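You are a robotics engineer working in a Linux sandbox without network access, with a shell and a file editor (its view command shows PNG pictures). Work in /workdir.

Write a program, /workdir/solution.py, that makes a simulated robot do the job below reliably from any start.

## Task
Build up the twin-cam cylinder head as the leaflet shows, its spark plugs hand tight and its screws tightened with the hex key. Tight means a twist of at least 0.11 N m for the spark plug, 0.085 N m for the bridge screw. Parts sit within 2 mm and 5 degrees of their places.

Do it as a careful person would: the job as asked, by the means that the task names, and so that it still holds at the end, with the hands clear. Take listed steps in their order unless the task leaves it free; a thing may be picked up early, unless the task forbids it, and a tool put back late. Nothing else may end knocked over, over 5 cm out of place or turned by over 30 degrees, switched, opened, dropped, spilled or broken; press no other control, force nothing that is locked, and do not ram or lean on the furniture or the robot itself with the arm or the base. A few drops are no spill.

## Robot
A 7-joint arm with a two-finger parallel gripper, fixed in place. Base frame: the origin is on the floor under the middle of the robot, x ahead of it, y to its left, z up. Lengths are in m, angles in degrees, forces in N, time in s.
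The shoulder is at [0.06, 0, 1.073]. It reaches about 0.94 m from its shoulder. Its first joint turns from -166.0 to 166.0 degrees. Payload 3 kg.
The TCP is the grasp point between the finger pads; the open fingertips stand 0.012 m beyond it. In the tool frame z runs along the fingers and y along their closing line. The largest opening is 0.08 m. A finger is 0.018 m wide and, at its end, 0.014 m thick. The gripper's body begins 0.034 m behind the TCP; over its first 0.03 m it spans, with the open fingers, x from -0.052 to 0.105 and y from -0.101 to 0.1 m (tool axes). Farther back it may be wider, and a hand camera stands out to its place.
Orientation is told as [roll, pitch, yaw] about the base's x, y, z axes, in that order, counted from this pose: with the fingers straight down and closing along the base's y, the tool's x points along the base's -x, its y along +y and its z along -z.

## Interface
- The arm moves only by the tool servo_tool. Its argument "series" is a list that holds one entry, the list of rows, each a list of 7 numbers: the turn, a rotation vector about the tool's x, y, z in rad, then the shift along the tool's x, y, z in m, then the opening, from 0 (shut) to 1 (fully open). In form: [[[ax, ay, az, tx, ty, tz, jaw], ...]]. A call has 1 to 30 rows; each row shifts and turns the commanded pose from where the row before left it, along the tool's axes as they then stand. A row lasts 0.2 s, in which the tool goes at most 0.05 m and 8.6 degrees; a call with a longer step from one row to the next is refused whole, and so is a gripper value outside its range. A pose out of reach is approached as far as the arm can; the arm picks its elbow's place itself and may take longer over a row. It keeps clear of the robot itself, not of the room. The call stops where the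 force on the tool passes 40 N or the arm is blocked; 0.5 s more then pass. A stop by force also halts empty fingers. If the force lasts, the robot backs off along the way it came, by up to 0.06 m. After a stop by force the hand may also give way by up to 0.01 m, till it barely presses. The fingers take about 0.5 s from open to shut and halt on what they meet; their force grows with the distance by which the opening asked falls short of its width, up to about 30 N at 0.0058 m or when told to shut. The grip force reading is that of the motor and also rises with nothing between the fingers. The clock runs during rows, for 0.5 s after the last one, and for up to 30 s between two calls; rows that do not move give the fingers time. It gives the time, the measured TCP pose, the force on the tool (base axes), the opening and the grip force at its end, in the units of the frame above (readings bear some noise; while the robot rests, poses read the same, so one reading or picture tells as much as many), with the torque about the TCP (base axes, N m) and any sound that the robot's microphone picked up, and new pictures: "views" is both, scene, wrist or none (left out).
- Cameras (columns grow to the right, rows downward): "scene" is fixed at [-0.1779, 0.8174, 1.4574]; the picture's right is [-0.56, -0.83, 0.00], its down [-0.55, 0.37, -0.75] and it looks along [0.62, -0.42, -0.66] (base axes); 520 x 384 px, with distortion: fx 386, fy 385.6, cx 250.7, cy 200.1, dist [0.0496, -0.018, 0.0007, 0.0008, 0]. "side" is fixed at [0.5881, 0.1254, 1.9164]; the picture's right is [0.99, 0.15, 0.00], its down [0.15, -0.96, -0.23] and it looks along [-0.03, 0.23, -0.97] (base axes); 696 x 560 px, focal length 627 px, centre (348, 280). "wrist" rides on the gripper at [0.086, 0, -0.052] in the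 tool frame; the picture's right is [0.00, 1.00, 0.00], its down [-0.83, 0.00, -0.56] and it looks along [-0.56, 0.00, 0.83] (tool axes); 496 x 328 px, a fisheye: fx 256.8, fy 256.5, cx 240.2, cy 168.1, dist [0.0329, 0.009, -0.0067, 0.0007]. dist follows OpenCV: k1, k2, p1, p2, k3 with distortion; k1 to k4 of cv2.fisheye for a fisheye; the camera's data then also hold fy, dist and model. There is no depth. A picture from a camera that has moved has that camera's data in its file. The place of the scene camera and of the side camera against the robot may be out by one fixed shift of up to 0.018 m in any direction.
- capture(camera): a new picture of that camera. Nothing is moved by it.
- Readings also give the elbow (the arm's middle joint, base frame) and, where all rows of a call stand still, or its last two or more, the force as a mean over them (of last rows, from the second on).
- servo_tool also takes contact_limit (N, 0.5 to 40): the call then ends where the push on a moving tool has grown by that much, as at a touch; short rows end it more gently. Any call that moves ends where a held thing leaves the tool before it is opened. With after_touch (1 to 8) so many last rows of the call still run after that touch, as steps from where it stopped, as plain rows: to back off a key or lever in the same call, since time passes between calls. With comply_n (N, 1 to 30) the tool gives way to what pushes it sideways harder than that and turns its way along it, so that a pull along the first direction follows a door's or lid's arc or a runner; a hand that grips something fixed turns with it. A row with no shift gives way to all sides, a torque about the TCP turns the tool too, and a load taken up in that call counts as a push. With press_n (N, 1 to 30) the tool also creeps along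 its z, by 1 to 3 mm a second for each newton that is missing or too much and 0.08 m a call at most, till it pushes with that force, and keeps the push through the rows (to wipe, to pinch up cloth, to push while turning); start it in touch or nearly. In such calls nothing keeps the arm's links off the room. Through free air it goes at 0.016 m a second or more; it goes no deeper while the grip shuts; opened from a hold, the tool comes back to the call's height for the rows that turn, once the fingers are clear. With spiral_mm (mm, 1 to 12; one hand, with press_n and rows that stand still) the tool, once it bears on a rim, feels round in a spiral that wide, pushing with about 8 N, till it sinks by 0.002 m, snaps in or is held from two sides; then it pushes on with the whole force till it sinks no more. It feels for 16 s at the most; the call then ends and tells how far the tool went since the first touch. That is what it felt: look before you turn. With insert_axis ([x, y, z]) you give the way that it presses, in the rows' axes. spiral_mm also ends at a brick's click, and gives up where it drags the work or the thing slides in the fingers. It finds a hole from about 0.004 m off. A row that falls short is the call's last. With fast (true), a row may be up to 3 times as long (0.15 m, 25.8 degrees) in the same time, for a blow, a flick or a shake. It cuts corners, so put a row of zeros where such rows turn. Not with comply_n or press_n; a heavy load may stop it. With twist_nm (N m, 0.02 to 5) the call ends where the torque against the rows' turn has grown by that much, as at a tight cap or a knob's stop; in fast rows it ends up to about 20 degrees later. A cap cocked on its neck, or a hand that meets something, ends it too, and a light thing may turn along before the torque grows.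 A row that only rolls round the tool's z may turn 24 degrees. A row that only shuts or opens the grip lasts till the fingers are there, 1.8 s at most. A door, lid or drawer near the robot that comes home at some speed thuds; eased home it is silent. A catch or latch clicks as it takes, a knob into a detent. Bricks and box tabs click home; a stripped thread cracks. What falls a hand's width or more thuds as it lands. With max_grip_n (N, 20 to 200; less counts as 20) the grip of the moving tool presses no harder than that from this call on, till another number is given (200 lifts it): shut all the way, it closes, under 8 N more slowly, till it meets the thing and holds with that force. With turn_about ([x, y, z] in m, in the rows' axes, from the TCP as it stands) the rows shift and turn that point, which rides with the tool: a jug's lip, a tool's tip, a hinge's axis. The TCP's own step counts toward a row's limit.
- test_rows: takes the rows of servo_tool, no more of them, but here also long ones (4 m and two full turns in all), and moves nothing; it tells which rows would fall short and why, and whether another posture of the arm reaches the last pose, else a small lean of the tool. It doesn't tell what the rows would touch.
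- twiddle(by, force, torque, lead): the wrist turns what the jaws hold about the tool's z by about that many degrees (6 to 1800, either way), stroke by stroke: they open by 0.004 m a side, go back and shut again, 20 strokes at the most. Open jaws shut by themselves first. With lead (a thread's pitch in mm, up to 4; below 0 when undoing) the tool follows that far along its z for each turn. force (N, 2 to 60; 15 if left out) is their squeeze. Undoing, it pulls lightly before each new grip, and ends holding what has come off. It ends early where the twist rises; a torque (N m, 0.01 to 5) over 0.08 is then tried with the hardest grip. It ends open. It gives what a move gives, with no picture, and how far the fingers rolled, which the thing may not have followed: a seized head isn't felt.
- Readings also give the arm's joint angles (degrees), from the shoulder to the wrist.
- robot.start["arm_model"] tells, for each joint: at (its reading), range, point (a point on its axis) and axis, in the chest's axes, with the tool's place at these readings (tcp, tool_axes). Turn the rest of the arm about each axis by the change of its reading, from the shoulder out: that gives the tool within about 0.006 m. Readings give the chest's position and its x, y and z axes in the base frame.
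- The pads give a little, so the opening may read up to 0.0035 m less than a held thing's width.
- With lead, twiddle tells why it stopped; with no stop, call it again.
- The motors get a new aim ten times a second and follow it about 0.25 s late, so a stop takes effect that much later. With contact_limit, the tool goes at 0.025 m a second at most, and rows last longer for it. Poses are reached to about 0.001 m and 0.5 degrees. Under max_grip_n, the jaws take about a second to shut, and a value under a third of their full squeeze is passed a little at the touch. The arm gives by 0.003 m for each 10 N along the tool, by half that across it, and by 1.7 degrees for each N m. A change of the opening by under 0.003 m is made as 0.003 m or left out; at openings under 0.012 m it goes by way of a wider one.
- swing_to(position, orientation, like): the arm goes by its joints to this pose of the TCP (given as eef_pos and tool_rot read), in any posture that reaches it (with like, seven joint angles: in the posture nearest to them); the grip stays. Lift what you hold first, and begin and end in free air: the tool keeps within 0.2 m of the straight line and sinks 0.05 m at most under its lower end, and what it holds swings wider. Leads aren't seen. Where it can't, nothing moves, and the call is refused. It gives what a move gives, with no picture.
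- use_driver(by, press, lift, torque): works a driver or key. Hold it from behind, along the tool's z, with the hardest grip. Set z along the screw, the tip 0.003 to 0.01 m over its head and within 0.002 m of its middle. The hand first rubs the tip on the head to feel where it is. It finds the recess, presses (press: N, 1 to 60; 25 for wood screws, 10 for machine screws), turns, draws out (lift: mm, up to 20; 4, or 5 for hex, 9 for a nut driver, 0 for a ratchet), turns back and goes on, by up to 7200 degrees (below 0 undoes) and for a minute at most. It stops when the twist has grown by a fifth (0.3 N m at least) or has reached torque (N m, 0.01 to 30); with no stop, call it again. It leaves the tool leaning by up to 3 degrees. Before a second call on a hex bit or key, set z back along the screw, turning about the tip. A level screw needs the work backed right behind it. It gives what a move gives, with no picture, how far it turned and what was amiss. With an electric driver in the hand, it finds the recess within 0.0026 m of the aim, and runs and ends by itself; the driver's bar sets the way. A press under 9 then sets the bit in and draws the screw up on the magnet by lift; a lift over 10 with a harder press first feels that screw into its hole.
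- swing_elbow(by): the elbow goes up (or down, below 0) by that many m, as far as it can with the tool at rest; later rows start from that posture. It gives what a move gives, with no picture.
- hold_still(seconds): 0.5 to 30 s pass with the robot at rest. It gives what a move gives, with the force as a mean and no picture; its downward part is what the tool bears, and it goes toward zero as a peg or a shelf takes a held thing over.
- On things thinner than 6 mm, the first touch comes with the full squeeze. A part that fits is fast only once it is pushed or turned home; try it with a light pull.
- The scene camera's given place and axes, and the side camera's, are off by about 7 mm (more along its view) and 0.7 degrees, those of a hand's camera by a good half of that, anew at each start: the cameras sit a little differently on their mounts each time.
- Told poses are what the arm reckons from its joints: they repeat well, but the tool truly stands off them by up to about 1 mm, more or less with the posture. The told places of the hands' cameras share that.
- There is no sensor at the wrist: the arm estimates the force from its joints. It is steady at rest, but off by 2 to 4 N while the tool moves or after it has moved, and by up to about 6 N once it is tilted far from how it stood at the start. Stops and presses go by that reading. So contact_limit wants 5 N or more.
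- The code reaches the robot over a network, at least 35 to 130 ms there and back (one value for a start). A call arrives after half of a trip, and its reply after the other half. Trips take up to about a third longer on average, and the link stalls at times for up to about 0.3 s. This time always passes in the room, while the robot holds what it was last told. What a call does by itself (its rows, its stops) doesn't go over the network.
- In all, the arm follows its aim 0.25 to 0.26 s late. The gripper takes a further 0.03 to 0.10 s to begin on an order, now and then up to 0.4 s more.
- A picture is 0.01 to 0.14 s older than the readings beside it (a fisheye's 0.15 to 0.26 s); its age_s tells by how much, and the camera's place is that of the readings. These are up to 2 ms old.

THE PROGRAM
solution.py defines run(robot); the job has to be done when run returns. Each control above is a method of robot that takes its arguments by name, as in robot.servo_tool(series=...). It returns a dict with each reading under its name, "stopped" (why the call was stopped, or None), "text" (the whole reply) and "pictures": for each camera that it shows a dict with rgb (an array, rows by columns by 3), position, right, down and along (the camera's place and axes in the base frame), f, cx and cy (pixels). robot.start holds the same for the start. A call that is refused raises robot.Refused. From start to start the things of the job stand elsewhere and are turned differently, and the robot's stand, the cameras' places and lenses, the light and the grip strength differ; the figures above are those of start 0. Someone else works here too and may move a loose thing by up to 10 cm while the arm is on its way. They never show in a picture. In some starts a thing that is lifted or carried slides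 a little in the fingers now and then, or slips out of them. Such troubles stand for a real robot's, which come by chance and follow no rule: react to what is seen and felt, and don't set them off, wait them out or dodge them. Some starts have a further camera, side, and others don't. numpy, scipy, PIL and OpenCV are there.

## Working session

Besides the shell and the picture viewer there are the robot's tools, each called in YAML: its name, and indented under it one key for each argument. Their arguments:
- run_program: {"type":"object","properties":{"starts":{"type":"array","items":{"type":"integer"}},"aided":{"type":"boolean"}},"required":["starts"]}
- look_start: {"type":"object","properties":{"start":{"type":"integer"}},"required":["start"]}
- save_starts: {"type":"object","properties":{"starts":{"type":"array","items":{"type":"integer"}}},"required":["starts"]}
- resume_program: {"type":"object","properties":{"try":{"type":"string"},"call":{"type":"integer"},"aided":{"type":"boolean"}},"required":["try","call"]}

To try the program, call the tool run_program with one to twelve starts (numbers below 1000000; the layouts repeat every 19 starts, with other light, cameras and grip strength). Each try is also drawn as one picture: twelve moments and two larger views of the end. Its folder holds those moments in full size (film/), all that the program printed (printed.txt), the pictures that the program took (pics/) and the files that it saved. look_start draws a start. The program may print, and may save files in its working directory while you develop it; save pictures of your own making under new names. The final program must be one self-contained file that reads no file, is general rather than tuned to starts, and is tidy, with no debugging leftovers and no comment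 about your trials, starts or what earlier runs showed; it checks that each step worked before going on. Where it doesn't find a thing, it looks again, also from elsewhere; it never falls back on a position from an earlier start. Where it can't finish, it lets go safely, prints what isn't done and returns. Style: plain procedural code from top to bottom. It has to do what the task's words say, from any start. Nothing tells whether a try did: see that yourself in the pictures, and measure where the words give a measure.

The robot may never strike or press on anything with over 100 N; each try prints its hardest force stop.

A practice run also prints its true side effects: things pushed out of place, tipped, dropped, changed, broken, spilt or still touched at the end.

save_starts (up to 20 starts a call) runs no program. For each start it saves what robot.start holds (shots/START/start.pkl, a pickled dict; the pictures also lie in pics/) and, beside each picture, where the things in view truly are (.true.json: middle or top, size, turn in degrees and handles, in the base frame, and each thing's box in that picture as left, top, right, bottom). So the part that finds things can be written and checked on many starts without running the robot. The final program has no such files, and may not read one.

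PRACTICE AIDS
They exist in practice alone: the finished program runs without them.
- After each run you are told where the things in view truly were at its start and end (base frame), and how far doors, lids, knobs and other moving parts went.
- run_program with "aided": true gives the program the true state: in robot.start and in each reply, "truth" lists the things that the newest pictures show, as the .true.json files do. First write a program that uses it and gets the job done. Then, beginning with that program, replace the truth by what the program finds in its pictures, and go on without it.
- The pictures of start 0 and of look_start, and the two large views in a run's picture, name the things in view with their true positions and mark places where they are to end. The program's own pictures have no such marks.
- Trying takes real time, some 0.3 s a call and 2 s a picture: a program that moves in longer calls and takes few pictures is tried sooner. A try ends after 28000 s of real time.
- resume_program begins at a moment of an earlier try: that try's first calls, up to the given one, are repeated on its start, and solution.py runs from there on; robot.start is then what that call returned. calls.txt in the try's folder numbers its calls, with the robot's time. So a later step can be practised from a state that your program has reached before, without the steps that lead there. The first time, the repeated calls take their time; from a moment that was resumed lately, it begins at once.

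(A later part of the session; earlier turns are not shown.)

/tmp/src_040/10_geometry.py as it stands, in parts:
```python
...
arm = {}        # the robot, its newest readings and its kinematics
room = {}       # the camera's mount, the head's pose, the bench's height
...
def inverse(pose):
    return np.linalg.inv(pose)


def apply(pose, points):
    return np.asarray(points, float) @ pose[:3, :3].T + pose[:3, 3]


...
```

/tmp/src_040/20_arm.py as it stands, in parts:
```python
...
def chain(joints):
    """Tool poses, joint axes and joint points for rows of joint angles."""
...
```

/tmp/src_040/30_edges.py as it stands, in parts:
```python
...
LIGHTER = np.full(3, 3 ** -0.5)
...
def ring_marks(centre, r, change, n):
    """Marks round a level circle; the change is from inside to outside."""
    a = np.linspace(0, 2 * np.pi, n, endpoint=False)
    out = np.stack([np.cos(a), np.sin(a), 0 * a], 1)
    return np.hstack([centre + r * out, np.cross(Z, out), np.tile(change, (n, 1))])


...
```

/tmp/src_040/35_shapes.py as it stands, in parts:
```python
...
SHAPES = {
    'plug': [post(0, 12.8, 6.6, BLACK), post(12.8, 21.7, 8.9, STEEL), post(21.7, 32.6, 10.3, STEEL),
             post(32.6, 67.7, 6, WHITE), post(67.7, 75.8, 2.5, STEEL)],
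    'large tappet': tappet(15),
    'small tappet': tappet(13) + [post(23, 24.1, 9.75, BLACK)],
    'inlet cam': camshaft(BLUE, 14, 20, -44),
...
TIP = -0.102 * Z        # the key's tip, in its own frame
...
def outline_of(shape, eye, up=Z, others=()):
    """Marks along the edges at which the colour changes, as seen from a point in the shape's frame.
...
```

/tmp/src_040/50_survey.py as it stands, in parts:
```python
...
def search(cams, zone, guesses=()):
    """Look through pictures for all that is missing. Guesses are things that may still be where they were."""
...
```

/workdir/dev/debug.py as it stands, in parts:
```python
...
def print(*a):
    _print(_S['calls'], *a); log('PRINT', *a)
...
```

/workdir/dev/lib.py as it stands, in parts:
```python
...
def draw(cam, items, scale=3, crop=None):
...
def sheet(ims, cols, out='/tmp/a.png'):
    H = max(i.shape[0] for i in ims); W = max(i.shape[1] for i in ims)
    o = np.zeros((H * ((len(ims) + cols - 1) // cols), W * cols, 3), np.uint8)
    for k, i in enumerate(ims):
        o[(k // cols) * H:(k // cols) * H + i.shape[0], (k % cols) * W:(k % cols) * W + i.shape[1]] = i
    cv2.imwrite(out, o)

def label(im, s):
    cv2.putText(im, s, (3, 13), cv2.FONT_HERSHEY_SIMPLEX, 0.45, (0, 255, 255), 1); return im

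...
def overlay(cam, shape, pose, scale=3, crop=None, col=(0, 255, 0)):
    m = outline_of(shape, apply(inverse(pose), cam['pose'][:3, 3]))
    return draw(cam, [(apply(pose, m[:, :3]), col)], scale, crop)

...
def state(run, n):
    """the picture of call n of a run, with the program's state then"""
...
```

```bash
cd /workdir; python3 - <<'E'
import glob,re,numpy as np
rows=[]
for f in glob.glob('runs/0[2-4]*/all.txt'):
    prev=None
    for l in open(f):
        m=re.search(r'^(\d+) (\w+) \S+ <(\S+) (\S+) (\S+)\|.*? F \[(.*?)\].*J \[(.*?)\] (\{.*?\})',l)
        if not m: continue
        F=np.array(m[6].split(),float);J=np.array(m[7].split(),float);p=np.array([m[3],m[4],m[5]],float)
        if 'views' in m[8] and prev is not None:
            rows.append((f[5:-8],int(m[1]),np.linalg.norm(F),np.linalg.norm(p-prev),*J))
        prev=p
print(len(rows))
a=np.array([r[2:] for r in rows])
for r in sorted(rows,key=lambda r:-r[2])[:15]: print(r[0],r[1],np.round(r[2:],1))
print()
for r in sorted(rows,key=lambda r:-r[3])[:15]: print(r[0],r[1],np.round(r[2:],1))
s=(abs(a[:,3])<8)&(abs(a[:,7])<8); print('near double sing',s.sum(), np.percentile(a[s,0],[50,90,100]), np.percentile(a[s,1],[50,90,100]))
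print('all',np.percentile(a[:,0],[50,90,99]), np.percentile(a[:,1],[50,90,99]))
E
```

```text
12750
040_start222 637 [  12.9    6.7   24.     1.     6.   148.     1.    -3.  -181. ]
031_start59 365 [ 8.90e+00  1.00e-01 -3.10e+01  1.90e+01  1.70e+01  1.22e+02 -8.00e+00
  4.00e+01 -9.90e+01]
040_start218 430 [  8.9   0.4  29.   62.  -15.   46.   14.   93.    1. ]
040_start218 399 [  8.9   0.2  16.   38.   -1.   98.    3.   49.  -78. ]
030_start49 344 [  8.8   0.3  28.   38.   20.   88.  -14.   68.  -84. ]
040_start218 368 [ 8.8  0.4 24.  60.  -4.  48.   5.  91.   3. ]
040_start217 668 [ 8.7  0.2 71.  64.   9.  46.  -9.  71.   8. ]
030_start57 316 [  8.7   0.4  32.   62.   18.   45.  -17.   83.  -89. ]
040_start222 311 [  8.6   0.4  49.   21.   -6.  115.    2.   56.  -93. ]
028_start28 354 [  8.5   0.8  34.   37.  -13.  112.  -15.   10.  -50. ]
040_start218 432 [ 8.50e+00  1.00e-01  5.00e+00  4.70e+01  1.00e+01  7.70e+01 -8.00e+00
  5.70e+01 -1.81e+02]
040_start218 338 [ 8.5  0.2 23.  60.  -2.  50.   3.  90.   4. ]
031_start44 348 [  8.4   0.3  83.   60.  -10.   59.   24.   89.  -65. ]
027_start25 418 [  8.4   0.5  93.   30.  -40.  115.   29.   38.   80. ]
040_start218 428 [  8.3   0.2  20.   39.   -7.   98.    8.   50.  -80. ]

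040_start222 637 [  12.9    6.7   24.     1.     6.   148.     1.    -3.  -181. ]
030_start57 153 [ 2.5  2.2 31.  60.   7.  53.  13.  74.  65. ]
026_start14 410 [   1.7    1.9    5.    27.    -1.   130.    -8.   -11.  -173. ]
031_start59 96 [  3.3   1.8 -51.   65.    5.   61.   23.   32.  -73. ]
032_start103 446 [  0.7   1.7  61.   67.   15.   56.   -9.   38.  -61. ]
028_start36 58 [  1.4   1.7   9.   32.   -1.  119.    0.   30.  -81. ]
030_start42 173 [  2.9   1.6  -7.   70.  -14.   53.   64.   44.   90. ]
032_start100 428 [  1.9   1.6  24.   38.    0.  109.  -60.   28.  -72. ]
026_start29 80 [  2.2   1.6 -24.   32.   -5.  118.   53.   49.   41. ]
030_start62 112 [  2.7   1.6  41.   36.   36.  105.  -28.   48.  -77. ]
031_start66 417 [   6.8    1.6   12.    44.   -23.    80.    16.    68.  -103. ]
032_start99 108 [ 4.9  1.6 -9.  68.  -8.  58.  66.  31.  76. ]
032_start97 512 [  1.6   1.5 -39.   46.    7.   89.  -14.   26.   15. ]
028_start23 139 [   5.7    1.5   -6.    82.   -16.    40.   -16.    22.  -133. ]
032_start111 242 [  1.8   1.5  19.   22.   19.  122.  -44.   39.  -73. ]
near double sing 129 [ 2.28910463  3.4181504  12.89418474] [0.2236068  0.42426407 6.7037303 ]
all [2.08326667 3.76696164 6.37429486] [0.2        0.46904158 1.04167857]
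```

```bash
cd /workdir/dev; export OMP_NUM_THREADS=1 OPENBLAS_NUM_THREADS=1; cat > t301.py <<'E'
from lib import *
import re
cam=state('040_start222/',637)
rows=[]
for f in glob.glob('../runs/0[2-4]*/all.txt'):
    prev=None
    for l in open(f):
        m=re.search(r'^(\d+) (\w+) \S+ <(\S+) (\S+) (\S+)\|.*? F \[(.*?)\].*J \[(.*?)\] (\{.*?\})',l)
        if not m: continue
        F=np.array(m[6].split(),float);J=np.array(m[7].split(),float);p=np.array([m[3],m[4],m[5]],float)
        if 'views' in m[8] and prev is not None:
            rows.append((f[8:-8],int(m[1]),np.linalg.norm(F),np.linalg.norm(p-prev),*J))
        prev=p
a=np.array([r[2:] for r in rows])
now,axes,points=chain(a[:,2:])
slope = np.concatenate([np.cross(axes, now[:, None, :3, 3] - points), 0.2 * axes], 2).transpose(0, 2, 1)
s=np.linalg.svd(slope,compute_uv=False)[:,-1]
print(np.percentile(s,[0.1,1,5,25,50]))
for i in np.argsort(s)[:25]: print(rows[i][0],rows[i][1],'%.4f'%s[i],np.round(a[i],1))
E
python3 t301.py
```

```text
[0.00733503 0.01472346 0.02811273 0.05849795 0.08067732]
032_start95 760 0.0013 [   1.1    1.2   17.    64.     8.    26.    -7.    90.  -101. ]
026_start20 17 0.0023 [  1.2   0.2  39.   68.  -11.   28.   10.  110.   -2. ]
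031_start59 751 0.0027 [  5.1   1.  -36.   74.  -18.   25.   18.   83.   44. ]
040_start219 328 0.0029 [   1.9    0.2  -39.    74.    16.    25.   -15.    81.  -147. ]
030_start42 184 0.0042 [  1.3   1.   -6.   74.  -15.   29.   14.   78.   -2. ]
037_start208 740 0.0053 [  1.5   0.5 -41.   80.   17.   28.   34.   39.  -69. ]
028_start37 155 0.0055 [   3.3    0.4  -21.    73.    21.    30.    -6.   105.  -150. ]
031_start61 136 0.0057 [ 0.6  0.1 -9.  72.  -6.  30.   6.  79.  -2. ]
028_start25 335 0.0059 [   1.9    0.3   29.    78.     8.    30.   -14.    81.  -103. ]
027_start14 24 0.0061 [   1.     0.5   49.    11.    -6.   134.  -100.    -8.   -89. ]
032_start108 15 0.0062 [  4.5   0.1  23.   -2.   20.  161.   21.   -4.  -16. ]
040_start222 607 0.0071 [  2.2   0.6  48.    9.   -1.  138.  -92.   -7.  -97. ]
032_start95 771 0.0073 [   1.3    0.2   15.    62.    13.    31.   -11.    87.  -100. ]
027_start30 647 0.0073 [ 1.7  0.2 16.  68.  -8.  31.   7.  81.  91. ]
040_start222 637 0.0076 [  12.9    6.7   24.     1.     6.   148.     1.    -3.  -181. ]
040_start220 655 0.0077 [   3.1    0.3   94.    21.    -7.   126.   -82.    -8.  -104. ]
026_start14 24 0.0077 [   2.     0.6   46.    11.    -3.   134.  -102.    -7.   -87. ]
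031_start55 285 0.0078 [  1.5   0.6  51.   13.   -4.  132.  -99.   -7.  -90. ]
028_start32 15 0.0078 [  1.3   0.3  36.   -3.    5.  161.   10.   -3.   -8. ]
032_start99 133 0.0082 [  0.4   0.1  -8.   76.  -15.   22.   15.   83.   -2. ]
040_start222 534 0.0086 [   1.8    0.8   16.     4.    24.   144.   -49.    -4.  -138. ]
040_start222 15 0.0089 [  2.3   0.5  16.   -3.   31.  161.   36.   -4.  -28. ]
026_start14 333 0.0090 [  1.7   0.3  42.   11.    2.  135.  -98.   -6.  -92. ]
031_start44 625 0.0091 [   3.     0.8   83.    15.    -2.   130.  -107.    -7.   -82. ]
031_start54 37 0.0091 [   2.2    0.4  -18.    -1.    72.   145.     1.     1.  -180. ]
```

```bash
cd /workdir/dev; export OMP_NUM_THREADS=1 OPENBLAS_NUM_THREADS=1; cat > t302.py <<'E'
from lib import *
ims=[]
for n in (623,631,635,637,642,644):
    c=state('040_start222/',n)
    im=overlay(c,SHAPES['key'],c['tool']@arm['held'],3)
    ims.append(label(np.ascontiguousarray(im[150:800,450:1100]),str(n)))
    print(n, apply(inverse(room['head'])@c['tool']@arm['held'],TIP).round(4))
sheet(ims,3)
E
python3 t302.py; sed -n '636,640p' ../runs/040_start222/calls.txt | cut -c1-600
```

```text
623 [0.0561 0.0001 0.157 ]
631 [ 0.0914  0.1555 -0.0236]
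635 [ 0.0928  0.173  -0.0406]
637 [0.1031 0.0618 0.0694]
642 [-0.0739  0.0597  0.0831]
644 [-0.0738  0.1738  0.0236]
636 1907.5 s servo_tool
637 1908.6 s servo_tool
638 1910.5 s servo_tool
639 1913.1 s servo_tool
640 1914.1 s swing_to
```

View /tmp/a.png

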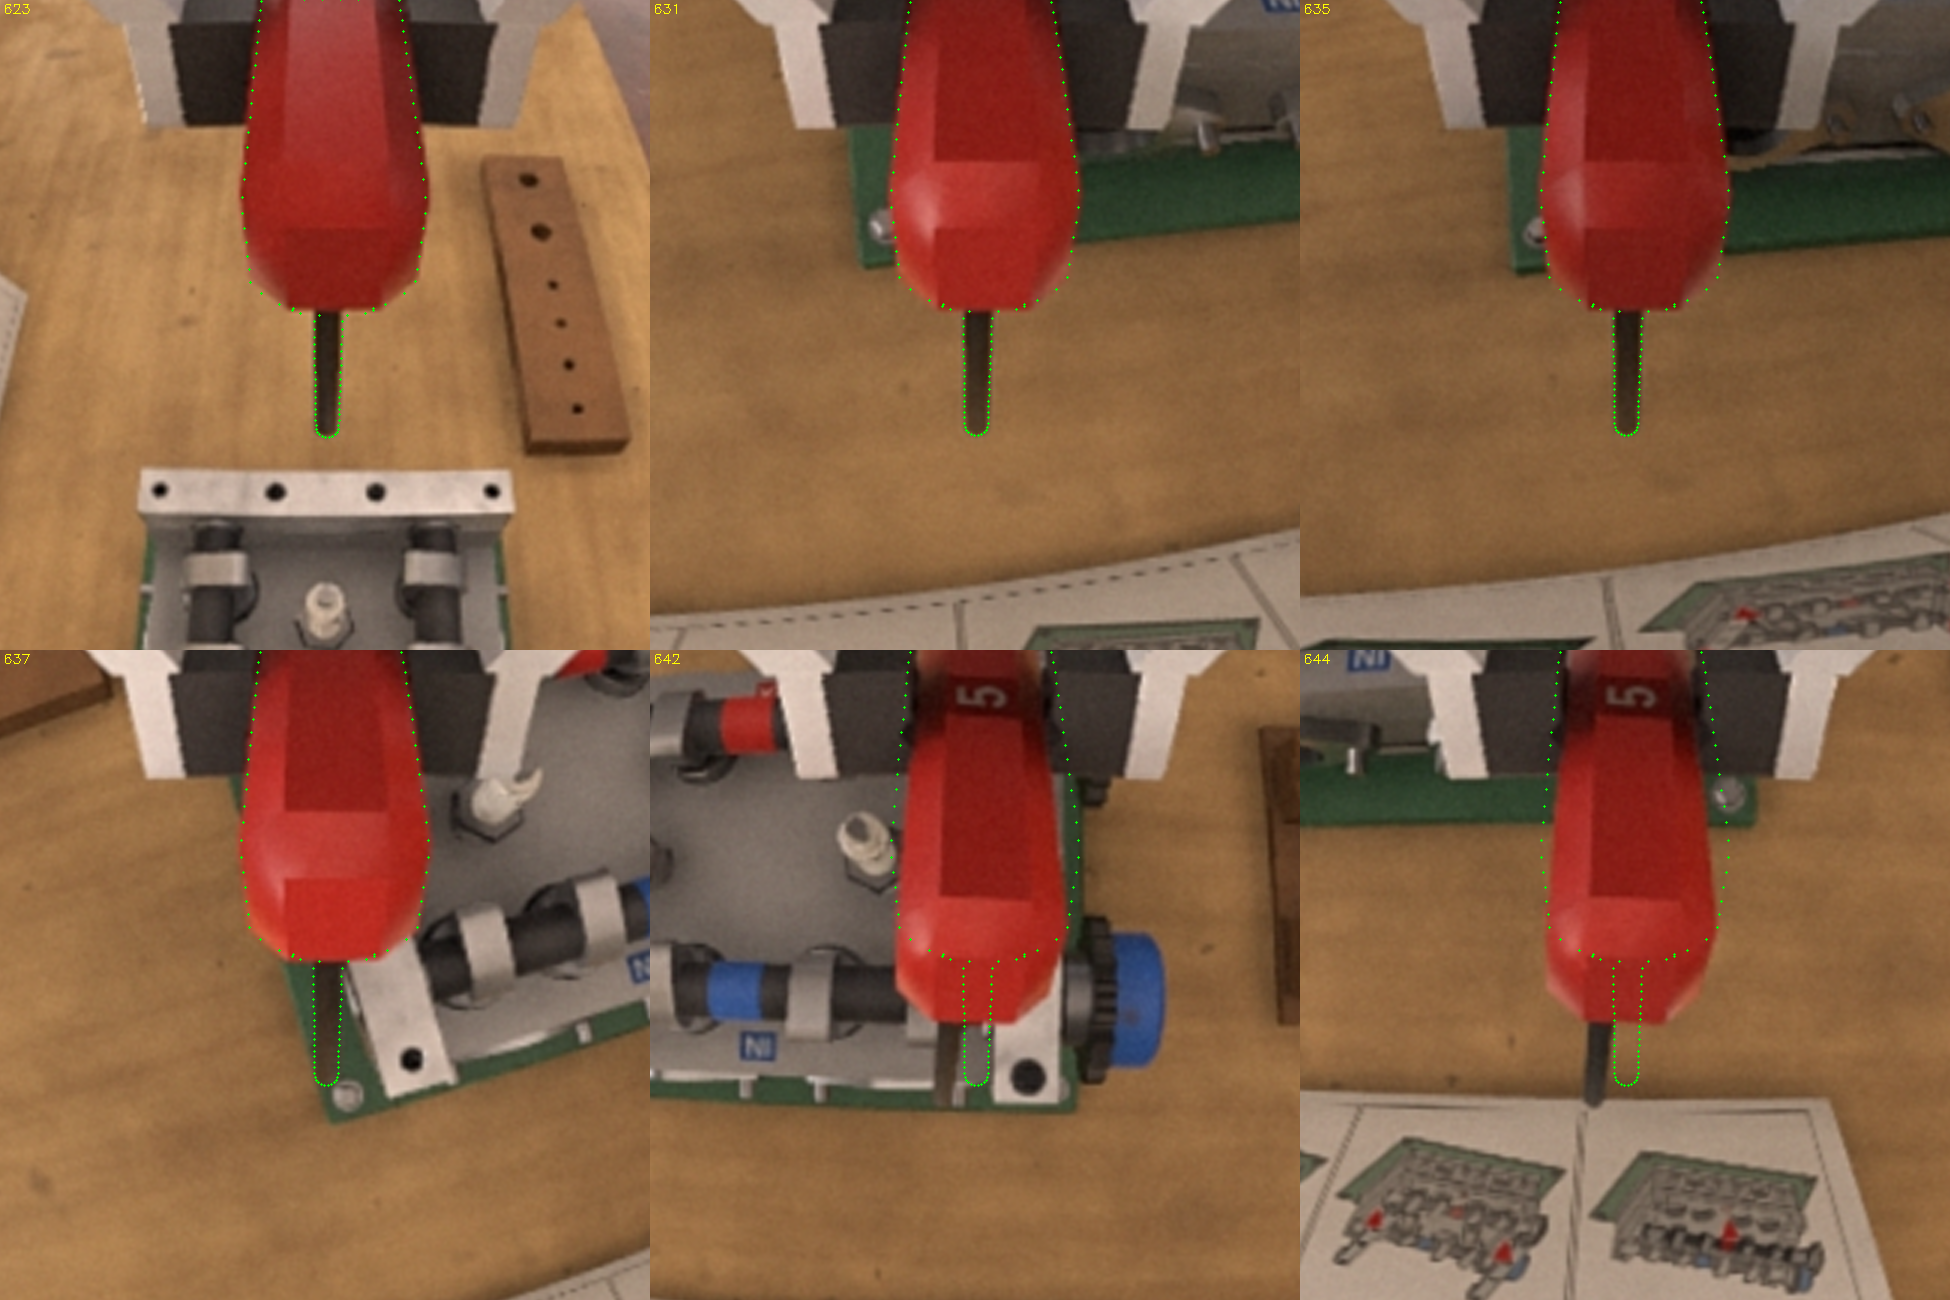

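```bash
cd /workdir; sed -n '868,882p' runs/040_start215/all.txt | sed 's/rot \[[^]]*\]//' | cut -c1-330; W=150 dev/lg 040_start215 596 900 'refit\|forget\|best_pick\|look_round\|recover\|search -> \|plan_drag\|find_again' | head -120
```

```text
868 servo_tool 2537.9 <372.5 152.4 -66.5|-0.05 0.48 -0.87>  F [0.7 1.3 2.6] T [-0.36, 0.1, 0.04] open 8.7 g 29.0 J [ 30  60  -7  80  54  21 -71] {} 3 
869 servo_tool 2538.9 <372.0 152.3 -41.6|-0.05 0.48 -0.87>  F [0.9 0.4 0.2] T [-0.35, 0.16, -0.08] open 8.7 g 29.5 J [ 31  56  -8  83  53  22 -70] {} 2 
870 servo_tool 2544.4 <94.9 -69.5 98.6|-0.63 0.53 -0.57>  F [1.2 0.7 3. ] T [-0.52, 0.09, -0.05] open 8.7 g 28.9 J [ 35   5   0 144  94  46  39] {} 24 
871 servo_tool 2545.4 <94.9 -69.5 98.4|-0.63 0.53 -0.57>  F [1.4 0.7 3. ] T [-0.52, 0.1, -0.05] open 8.7 g 29.4 J [ 35   5   0 144  94  45  39] {'views': 'wrist'} 2 
872 servo_tool 2546.7 <95.8 -70.3 76.6|-0.63 0.53 -0.57>  F [0.3 0.6 3.6] T [-0.96, -0.13, -0.11] open 8.7 g 29.2 J [ 34   8   0 143  97  46  35] {} 3 
873 servo_tool 2547.9 <96.1 -70.3 77.7|-0.63 0.52 -0.57>  F [ 0.2 -0.3  3.8] T [-0.9, -0.16, -0.21] open 8.7 g 28.6 J [ 34   8   0 143  96  46  36] {} 3 
874 servo_tool 2549.3 <94.7 -70.0 76.4|-0.62 0.53 -0.58>  F [0.4 0.6 2.6] T [-0.7, 0.18, -0.11] open 8.7 g 29.0 J [ 35   8   1 143  97  45  35] {} 4 
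875 servo_tool 2550.6 <95.2 -70.3 76.8|-0.63 0.53 -0.57>  F [-0.1  0.6  1.9] T [-0.68, -0.02, -0.19] open 8.7 g 28.8 J [ 34   8   0 143  96  46  35] {} 4 
876 servo_tool 2551.9 <95.1 -70.5 71.7|-0.63 0.53 -0.57>  F [0.  0.1 4.4] T [-0.92, -0.2, 0.0] open 8.7 g 29.0 J [ 34   9   1 143  97  46  34] {'contact_limit': 6} 9 stopped in row 4: force changed by as much as was asked; the commanded pose now lies on the row's line, as far along as the tool got
877 servo_tool 2552.9 <94.9 -70.5 71.7|-0.62 0.53 -0.58>  F [-0.5  1.2  4.4] T [-0.72, -0.11, -0.15] open 8.7 g 28.3 J [ 34   9   1 143  97  46  35] {'contact_limit': 6} 7 stopped in row 2: force changed by as much as was asked; the commanded pose now lies on the row's line, as far along as the tool got
878 servo_tool 2566.2 <94.3 -73.9 54.5|-0.63 0.53 -0.57>  F [0.6 0.6 3.5] T [-0.81, 0.07, 0.1] open 8.5 g 29.1 J [ 34  12   1 143  99  46  31] {'press_n': 10, 'insert_axis': [-0.8171448983333173, 0.006036274772557637, 0.5764007100227257], 'spiral_mm': 4} 8 the tool went since the first touch: [-0.003, -0.0024, -0.0171] | stopped
879 servo_tool 2567.1 <94.5 -74.2 54.1|-0.63 0.53 -0.57>  F [-0.9  0.6  1.6] T [-0.72, -0.04, -0.18] open 20.6 g 0.1 J [ 34  12   1 143  99  46  31] {} 3 stopped in row 2: force passed its limit at 85 N (the readings are from after the stop); the commanded pose is now the measured one
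880 servo_tool 2568.3 <94.6 -74.7 94.0|-0.62 0.53 -0.57>  F [-0.3  0.9  1. ] T [-0.94, 0.04, -0.36] open 16.7 g 0.0 J [ 34   5   2 145  95  45  37] {} 3 
881 servo_tool 2570.1 <95.2 -74.8 94.3|-0.62 0.53 -0.57>  F [0.3 0.5 0.8] T [-0.8, 0.09, -0.18] open 79.7 g 0.0 J [ 33   5   2 145  95  45  37] {'views': 'wrist'} 4 
882 servo_tool 2575.5 <86.1 78.7 147.0|-0.00 -0.34 -0.94>  F [1.2 0.2 0.8] T [0.0, -0.19, -0.13] open 79.7 g 0.1 J [45 36  1 79  0 85  0] {} 23 
 598 1686 lower -> 0.0008049 <-330.6 -132.8 -64.5|-0.31 -0.54 -0.78> off [-0.6 0.6 0.8]
 599 1688 grasp -> None grip(use 0 w 10) n2 open 8.5
 600 1688 insert <-77.7 67.7 59.5|-0.66 -0.24 -0.71> 0.0108
 602 1695 gauge -> 0 cam602 held-nominal [-0.8 0. 0.5]
 607 1702 lower -> 0.01071 <-76.5 68.3 70.0|-0.67 -0.24 -0.71> off [ 0.4 0. 10.7]
 608 1711 * servo_tool <-71.9 68.8 61.9|-0.67 -0.24 -0.70> the tool went since the first touch: [0.0032, -0.0033, -0.0077] | heard: thud | stopped in 
 608 1711 PRINT Trying again: the screw has slipped out of the fingers
 615 1730 FOUND screw<-143.5 126.5 -79.5|-0.99 -0.08 0.10> 
 637 1794 second_look -> False 
 637 1794 approach screw<-143.5 126.5 -79.5|-0.99 -0.08 0.10> <-171.9 124.1 -65.3|0.63 0.05 -0.78> 0.017 
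 642 1804 lower -> 0.0003017 <-171.5 123.7 -65.0|0.63 0.05 -0.78> off [ 0.3 -0.2 0.3]
 643 1806 grasp -> None grip(use 0 w 10) n2 open 8.7
 644 1806 insert <-79.6 71.0 59.5|-0.54 -0.45 -0.71> 0.0108
 646 1812 gauge -> 0 cam646 held-nominal [-0.5 0. 0.2]
 651 1820 lower -> 0.0002735 <-79.3 71.5 59.6|-0.54 -0.46 -0.71> off [0. 0.2 0.3]
 654 1824 sits -> False 
 660 1841 second_look -> True 
 660 1841 install screw <88.0 -64.0 20.7|0 0 1> 0.009 0.0108
 666 1859 second_look -> False 
 666 1859 rake screw ..
 666 1859 plan_stroke -> {gain=0.003} 
 666 1859 plan_stroke -> {gain=0.003} 
 666 1859 plan_stroke -> {gain=0.003} 
 666 1859 plan_stroke -> {gain=0.003} 
 672 1906 FOUND screw<87.7 -84.4 -73.2|-0.98 -0.14 0.12> 
 680 1927 PRINT Trying again: the screw lies where neither the hand nor the key gets at it
 687 1952 second_look -> False 
 687 1952 rake screw ..
 687 1952 plan_stroke -> {gain=0.003} 
 687 1952 plan_stroke -> {gain=0.003} 
 687 1952 plan_stroke -> {gain=0.003} 
 687 1952 plan_stroke -> {gain=0.003} 
 693 2002 FOUND screw<88.2 -84.2 -70.8|-0.99 -0.14 0.05> 
 701 2019 PRINT Trying again: the screw lies where neither the hand nor the key gets at it
 708 2044 second_look -> False 
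 708 2044 rake screw ..
 708 2044 plan_stroke -> {gain=0.6008 thing=screw<88.2 -84.2 -70.8|-0.99 -0.14 0.05> tools=[<50.8 -82.4 32.0|0 0 -1> <94.1 -107.4 32.0|0 0 -1>] step=<
 708 2044 approach key<357.1 -34.2 30.5|0 0.02 1> <357.1 -34.1 33.5|0 -0.02 -1> 0.0235 
 713 2083 lower -> 0.0007574 <358.0 -34.5 34.4|0 -0.02 -1> off [-0.4 -0.6 0.8]
 714 2085 grasp -> None grip(use 0 w 16) n0 open 16.8
 717 2091 gauge -> 0.0008591 cam717 held-nominal [ 0.4 -0.1 -0.5]
 717 2091 plan_stroke -> {gain=0.6008 thing=screw<88.2 -84.2 -70.8|-0.99 -0.14 0.05> tools=[<50.4 -82.3 31.5|0.01 -0.01 -1> <93.7 -107.3 31.5|0.01 -0.
 719 2111 lower -> 0.0009524 <51.0 -81.7 32.5|0.02 0 -1> off [0.9 0.1 1. ]
 727 2132 FOUND screw<98.9 -105.1 -79.4|-0.85 -0.52 0.10> 
 735 2155 put_aside
 735 2155 stow <240.0 -146.3 32.1|0 0 -1>
 735 2155 insert <240.0 -146.3 32.1|0 0 -1> 0.011 block<274.7 -146.3 -82.0|0 0 1>
 737 2166 gauge -> 0.000132 cam737 held-nominal [ 0.6 -0.2 -0.8]
 744 2176 lower -> 0.001728 <239.5 -144.8 33.1|0.01 0.01 -1> off [0.8 0.2 1.7]
 752 2197 approach screw<98.9 -105.1 -79.4|-0.85 -0.52 0.10> <81.1 -121.0 -67.3|0.04 0.26 -0.97> 0.03 
 754 2216 approach -> False 
 754 2216 approach screw<99.5 -102.5 -79.4|-0.84 -0.53 0.10> <82.0 -118.7 -67.3|0.03 0.26 -0.97> 0.03 
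 759 2240 lower -> 0.001347 <81.8 -119.5 -65.9|0.03 0.25 -0.97> off [-0.5 -0.1 1.3]
 760 2241 grasp -> None grip(use 1 w 23) n623 open 8.8
 763 2252 lower -> 0.001133 <-327.1 -140.6 -65.6|-0.16 -0.20 -0.97> off [-0.1 0.1 1.1]
 772 2276 FOUND screw<-344.4 -158.7 -79.2|0.67 0.73 0.10> 
 777 2298 * servo_tool <-511.9 -225.7 323.0|0.29 0.08 -0.95> out of reach, approached as far as the arm can: row 8 (row 8: the arm would meet the robo
 779 2304 * swing_to <-395.3 -82.9 258.1|-0.39 0.39 -0.83> 
 783 2310 approach screw<-344.4 -158.7 -79.2|0.67 0.73 0.10> <-325.1 -137.6 -65.3|-0.42 -0.46 -0.78> 0.017 
 786 2327 approach -> False 
 786 2327 approach screw<-342.3 -158.8 -79.2|0.68 0.73 0.10> <-322.9 -137.9 -65.3|-0.43 -0.46 -0.78> 0.017 
 791 2335 lower -> 0.0002058 <-323.2 -137.9 -65.1|-0.42 -0.47 -0.78> off [-0. -0. 0.2]
 792 2336 grasp -> None grip(use 0 w 10) n2 open 8.7
 793 2337 insert <93.5 -73.5 59.5|-0.35 0.61 -0.71> 0.0108
 795 2343 gauge -> 0 cam795 held-nominal [-0. 0. 0.1]
 799 2348 lower -> 0.01103 <93.4 -73.0 70.6|-0.35 0.61 -0.71> off [ 0.3 0.5 11. ]
 800 2362 * servo_tool <91.5 -70.8 63.2|-0.36 0.61 -0.71> the tool went since the first touch: [0.0001, 0.003, -0.0076] | stopped in row 8: the held t
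 800 2362 PRINT Trying again: the screw has slipped out of the fingers
 823 2429 second_look -> False 
 823 2429 take_stock [[-0.17 0.27 ..] [-0.02 0.35 [0.42 0.25 -0.25 -0.42]] [0.12 0.27 ..]]
 862 2512 FOUND screw<368.8 182.9 -79.4|0.11 -0.99 0.10> 
 862 2512 approach screw<368.8 182.9 -79.4|0.11 -0.99 0.10> <371.8 154.9 -65.2|-0.05 0.48 -0.87> 0.017 
 867 2537 lower -> -0.001488 <372.4 152.4 -66.7|-0.05 0.48 -0.87> off [-0.4 -0.9 -1.5]
 868 2538 grasp -> None grip(use 0 w 10) n5 open 8.7
 869 2539 insert <96.5 -71.1 59.1|-0.63 0.53 -0.57> 0.0108
 871 2545 gauge -> 0 cam871 held-nominal [-1.5 0. -0.7]
 877 2553 lower -> 0.01168 <94.9 -70.5 71.7|-0.62 0.53 -0.58> off [-0.6 0.1 11.7]
 878 2566 * servo_tool <94.3 -73.9 54.5|-0.63 0.53 -0.57> the tool went since the first touch: [-0.003, -0.0024, -0.0171] | stopped in row 8: it sank 
 881 2570 sits -> True 
 881 2570 install screw <88.0 64.0 20.7|0 0 1> 0.009 0.0108
 888 2592 second_look -> False 
 888 2592 take_stock [[-0.17 0.27 ..] [-0.02 0.35 [0.42 0.25 -0.25 -0.42]] [0.12 0.27 ..]]
```

```bash
cd /workdir; cat > dev/t303.py <<'E'
import glob,re,sys
tot=0;bad=0
for f in sorted(glob.glob('/workdir/runs/0[34]*/log.txt')):
    L=open(f).read().split('\n'); kind=None
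    for i,l in enumerate(L):
        m=re.search(r'install (\w+( \w+)?) <',l)
        if m: kind=m[1]
        if kind==sys.argv[1] and re.search(r' insert <\S+ \S+ \S+\|.*> '+sys.argv[2],l):
            seg=[]
            for k in L[i+1:i+14]:
                seg.append(k)
                if 'sits ->' in k or 'PRINT' in k or 'press_home' in k: break
            low=[k for k in seg if 'lower ->' in k]
            if not low: continue
            v=float(re.search(r'lower -> (\S+)',low[0])[1]); tot+=1
            if v>0.002:
                bad+=1
                g=[k for k in L[max(0,i-3):i] if 'grasp' in k]
                print(f.split('/')[-2],l.split()[0],'%.1f'%(v*1000),re.search(r'n\d+ open \S+',g[0])[0] if g else '', re.search(r'<.*?>',l)[0],' | '.join(re.sub(r'\s+',' ',re.sub(r'.*first touch: ','',k))[:90] for k in seg if 'first touch' in k), '=>',re.sub(r'\s+',' ',seg[-1])[10:50])
print(tot,bad)
E
python3 dev/t303.py screw 0.0108
```

```text
030_start49 496 5.5 n4 open 8.6 <-80.9 -72.5 59.1|-0.53 0.63 -0.57> [-0.0009, -0.0074, -0.0125] | stopped in row 8: force passed its limit at 40 N (the readin => PRINT Trying again: the screw has slippe
030_start49 595 9.6 n5 open 9.0 <-99.1 -64.0 59.1|0.82 -0.00 -0.57> [0.0019, 0.0055, -0.0053] | heard: thud | stopped in row 8: the held thing left the tool;  => PRINT Trying again: the screw has slippe
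030_start49 635 3.1 n5 open 8.6 <-79.5 -71.1 59.1|-0.63 0.53 -0.57> [0.0006, -0.0134, -0.0466] => PRINT Trying again: the screw has slippe
030_start49 710 8.1 n5 open 9.0 <-77.6 -67.8 59.1|-0.77 0.28 -0.57> [-0.0064, -0.0064, -0.0062] | heard: thud | stopped in row 8: the held thing left the tool => PRINT Trying again: the screw has slippe
030_start51 448 11.8 n2 open 8.8 <98.8 -65.9 59.5|-0.70 0.12 -0.71> [-0.0029, 0.0027, -0.0156] | stopped in row 8: it sank and bears again, or is held from tw => sits -> True 
030_start51 501 11.4 n2 open 8.8 <98.8 62.1 59.5|-0.70 0.12 -0.71> [-0.0023, 0.003, -0.0149] | stopped in row 8: it sank and bears again, or is held from two => sits -> True 
031_start56 608 12.2 n2 open 8.6 <98.3 60.3 59.5|-0.66 0.24 -0.71> [0.0008, 0.0, -0.0162] | stopped in row 8: it sank and bears again, or is held from two si => sits -> True 
032_start103 688 11.4 n2 open 8.7 <93.5 54.5 59.5|-0.35 0.61 -0.71> [0.0032, 0.0003, -0.0151] | stopped in row 8: it sank and bears again, or is held from two => sits -> True 
032_start95 477 10.9 n2 open 8.8 <91.7 -74.3 59.5|-0.24 0.66 -0.71> [-0.0022, -0.0027, -0.0015] | stopped in row 8: it sank and bears again, or is held from t => sits -> True 
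032_start95 639 11.7 n2 open 8.8 <93.5 54.5 59.5|-0.35 0.61 -0.71> [-0.0009, 0.0004, -0.0159] | stopped in row 8: it sank and bears again, or is held from tw => sits -> True 
040_start215 600 10.7 n2 open 8.5 <-77.7 67.7 59.5|-0.66 -0.24 -0.71> [0.0032, -0.0033, -0.0077] | heard: thud | stopped in row 8: the held thing left the tool; => PRINT Trying again: the screw has slippe
040_start215 793 11.0 n2 open 8.7 <93.5 -73.5 59.5|-0.35 0.61 -0.71> [0.0001, 0.003, -0.0076] | stopped in row 8: the held thing left the tool; the commanded p => PRINT Trying again: the screw has slippe
040_start215 869 11.7 n5 open 8.7 <96.5 -71.1 59.1|-0.63 0.53 -0.57> [-0.003, -0.0024, -0.0171] | stopped in row 8: it sank and bears again, or is held from tw => sits -> True 
040_start220 484 10.8 n4 open 8.6 <-77.6 67.8 59.1|-0.77 -0.28 -0.57> [0.0014, -0.0033, -0.0147] | stopped in row 8: it sank and bears again, or is held from tw => sits -> True 
040_start222 418 10.7 n2 open 8.6 <-77.7 -67.7 59.5|-0.66 0.24 -0.71> [0.0006, 0.0052, -0.0025] => sits -> False 
184 15
```

```bash
cd /workdir/dev; export OMP_NUM_THREADS=1 OPENBLAS_NUM_THREADS=1; cat > t304.py <<'E'
from lib import *
ims=[]
for run,n in [('040_start215/',602),('040_start215/',646),('040_start215/',795),('040_start215/',871),('040_start220/',486),('040_start222/',420),('032_start95/',479),('032_start103/',690)]:
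    cs=sorted(int(f[-8:-4]) for f in glob.glob('/workdir/runs/%sc[0-9]*.pkl'%run)); n=min(cs,key=lambda c:abs(c-n))
    c=state(run,n)
    P=c['tool']@arm['held']
    m=outline_of(SHAPES['screw'],apply(inverse(P),c['pose'][:3,3]))
    hm=np.vstack([ring_marks(np.array([x,y,0.0405]),0.0029,LIGHTER,16) for x in (-.088,.088) for y in (-.064,.064)])
    hp=apply(room['head'],hm[:,:3]); hp=hp[np.linalg.norm(hp-P[:3,3],axis=1)<0.06]
    im=draw(c,[(apply(P,m[:,:3]),(0,255,0)),(hp,(0,0,255))],5,(480,600))
    ims.append(label(im,run+str(n)))
sheet(ims,4)
E
python3 t304.py
```

```text
(no output)
```

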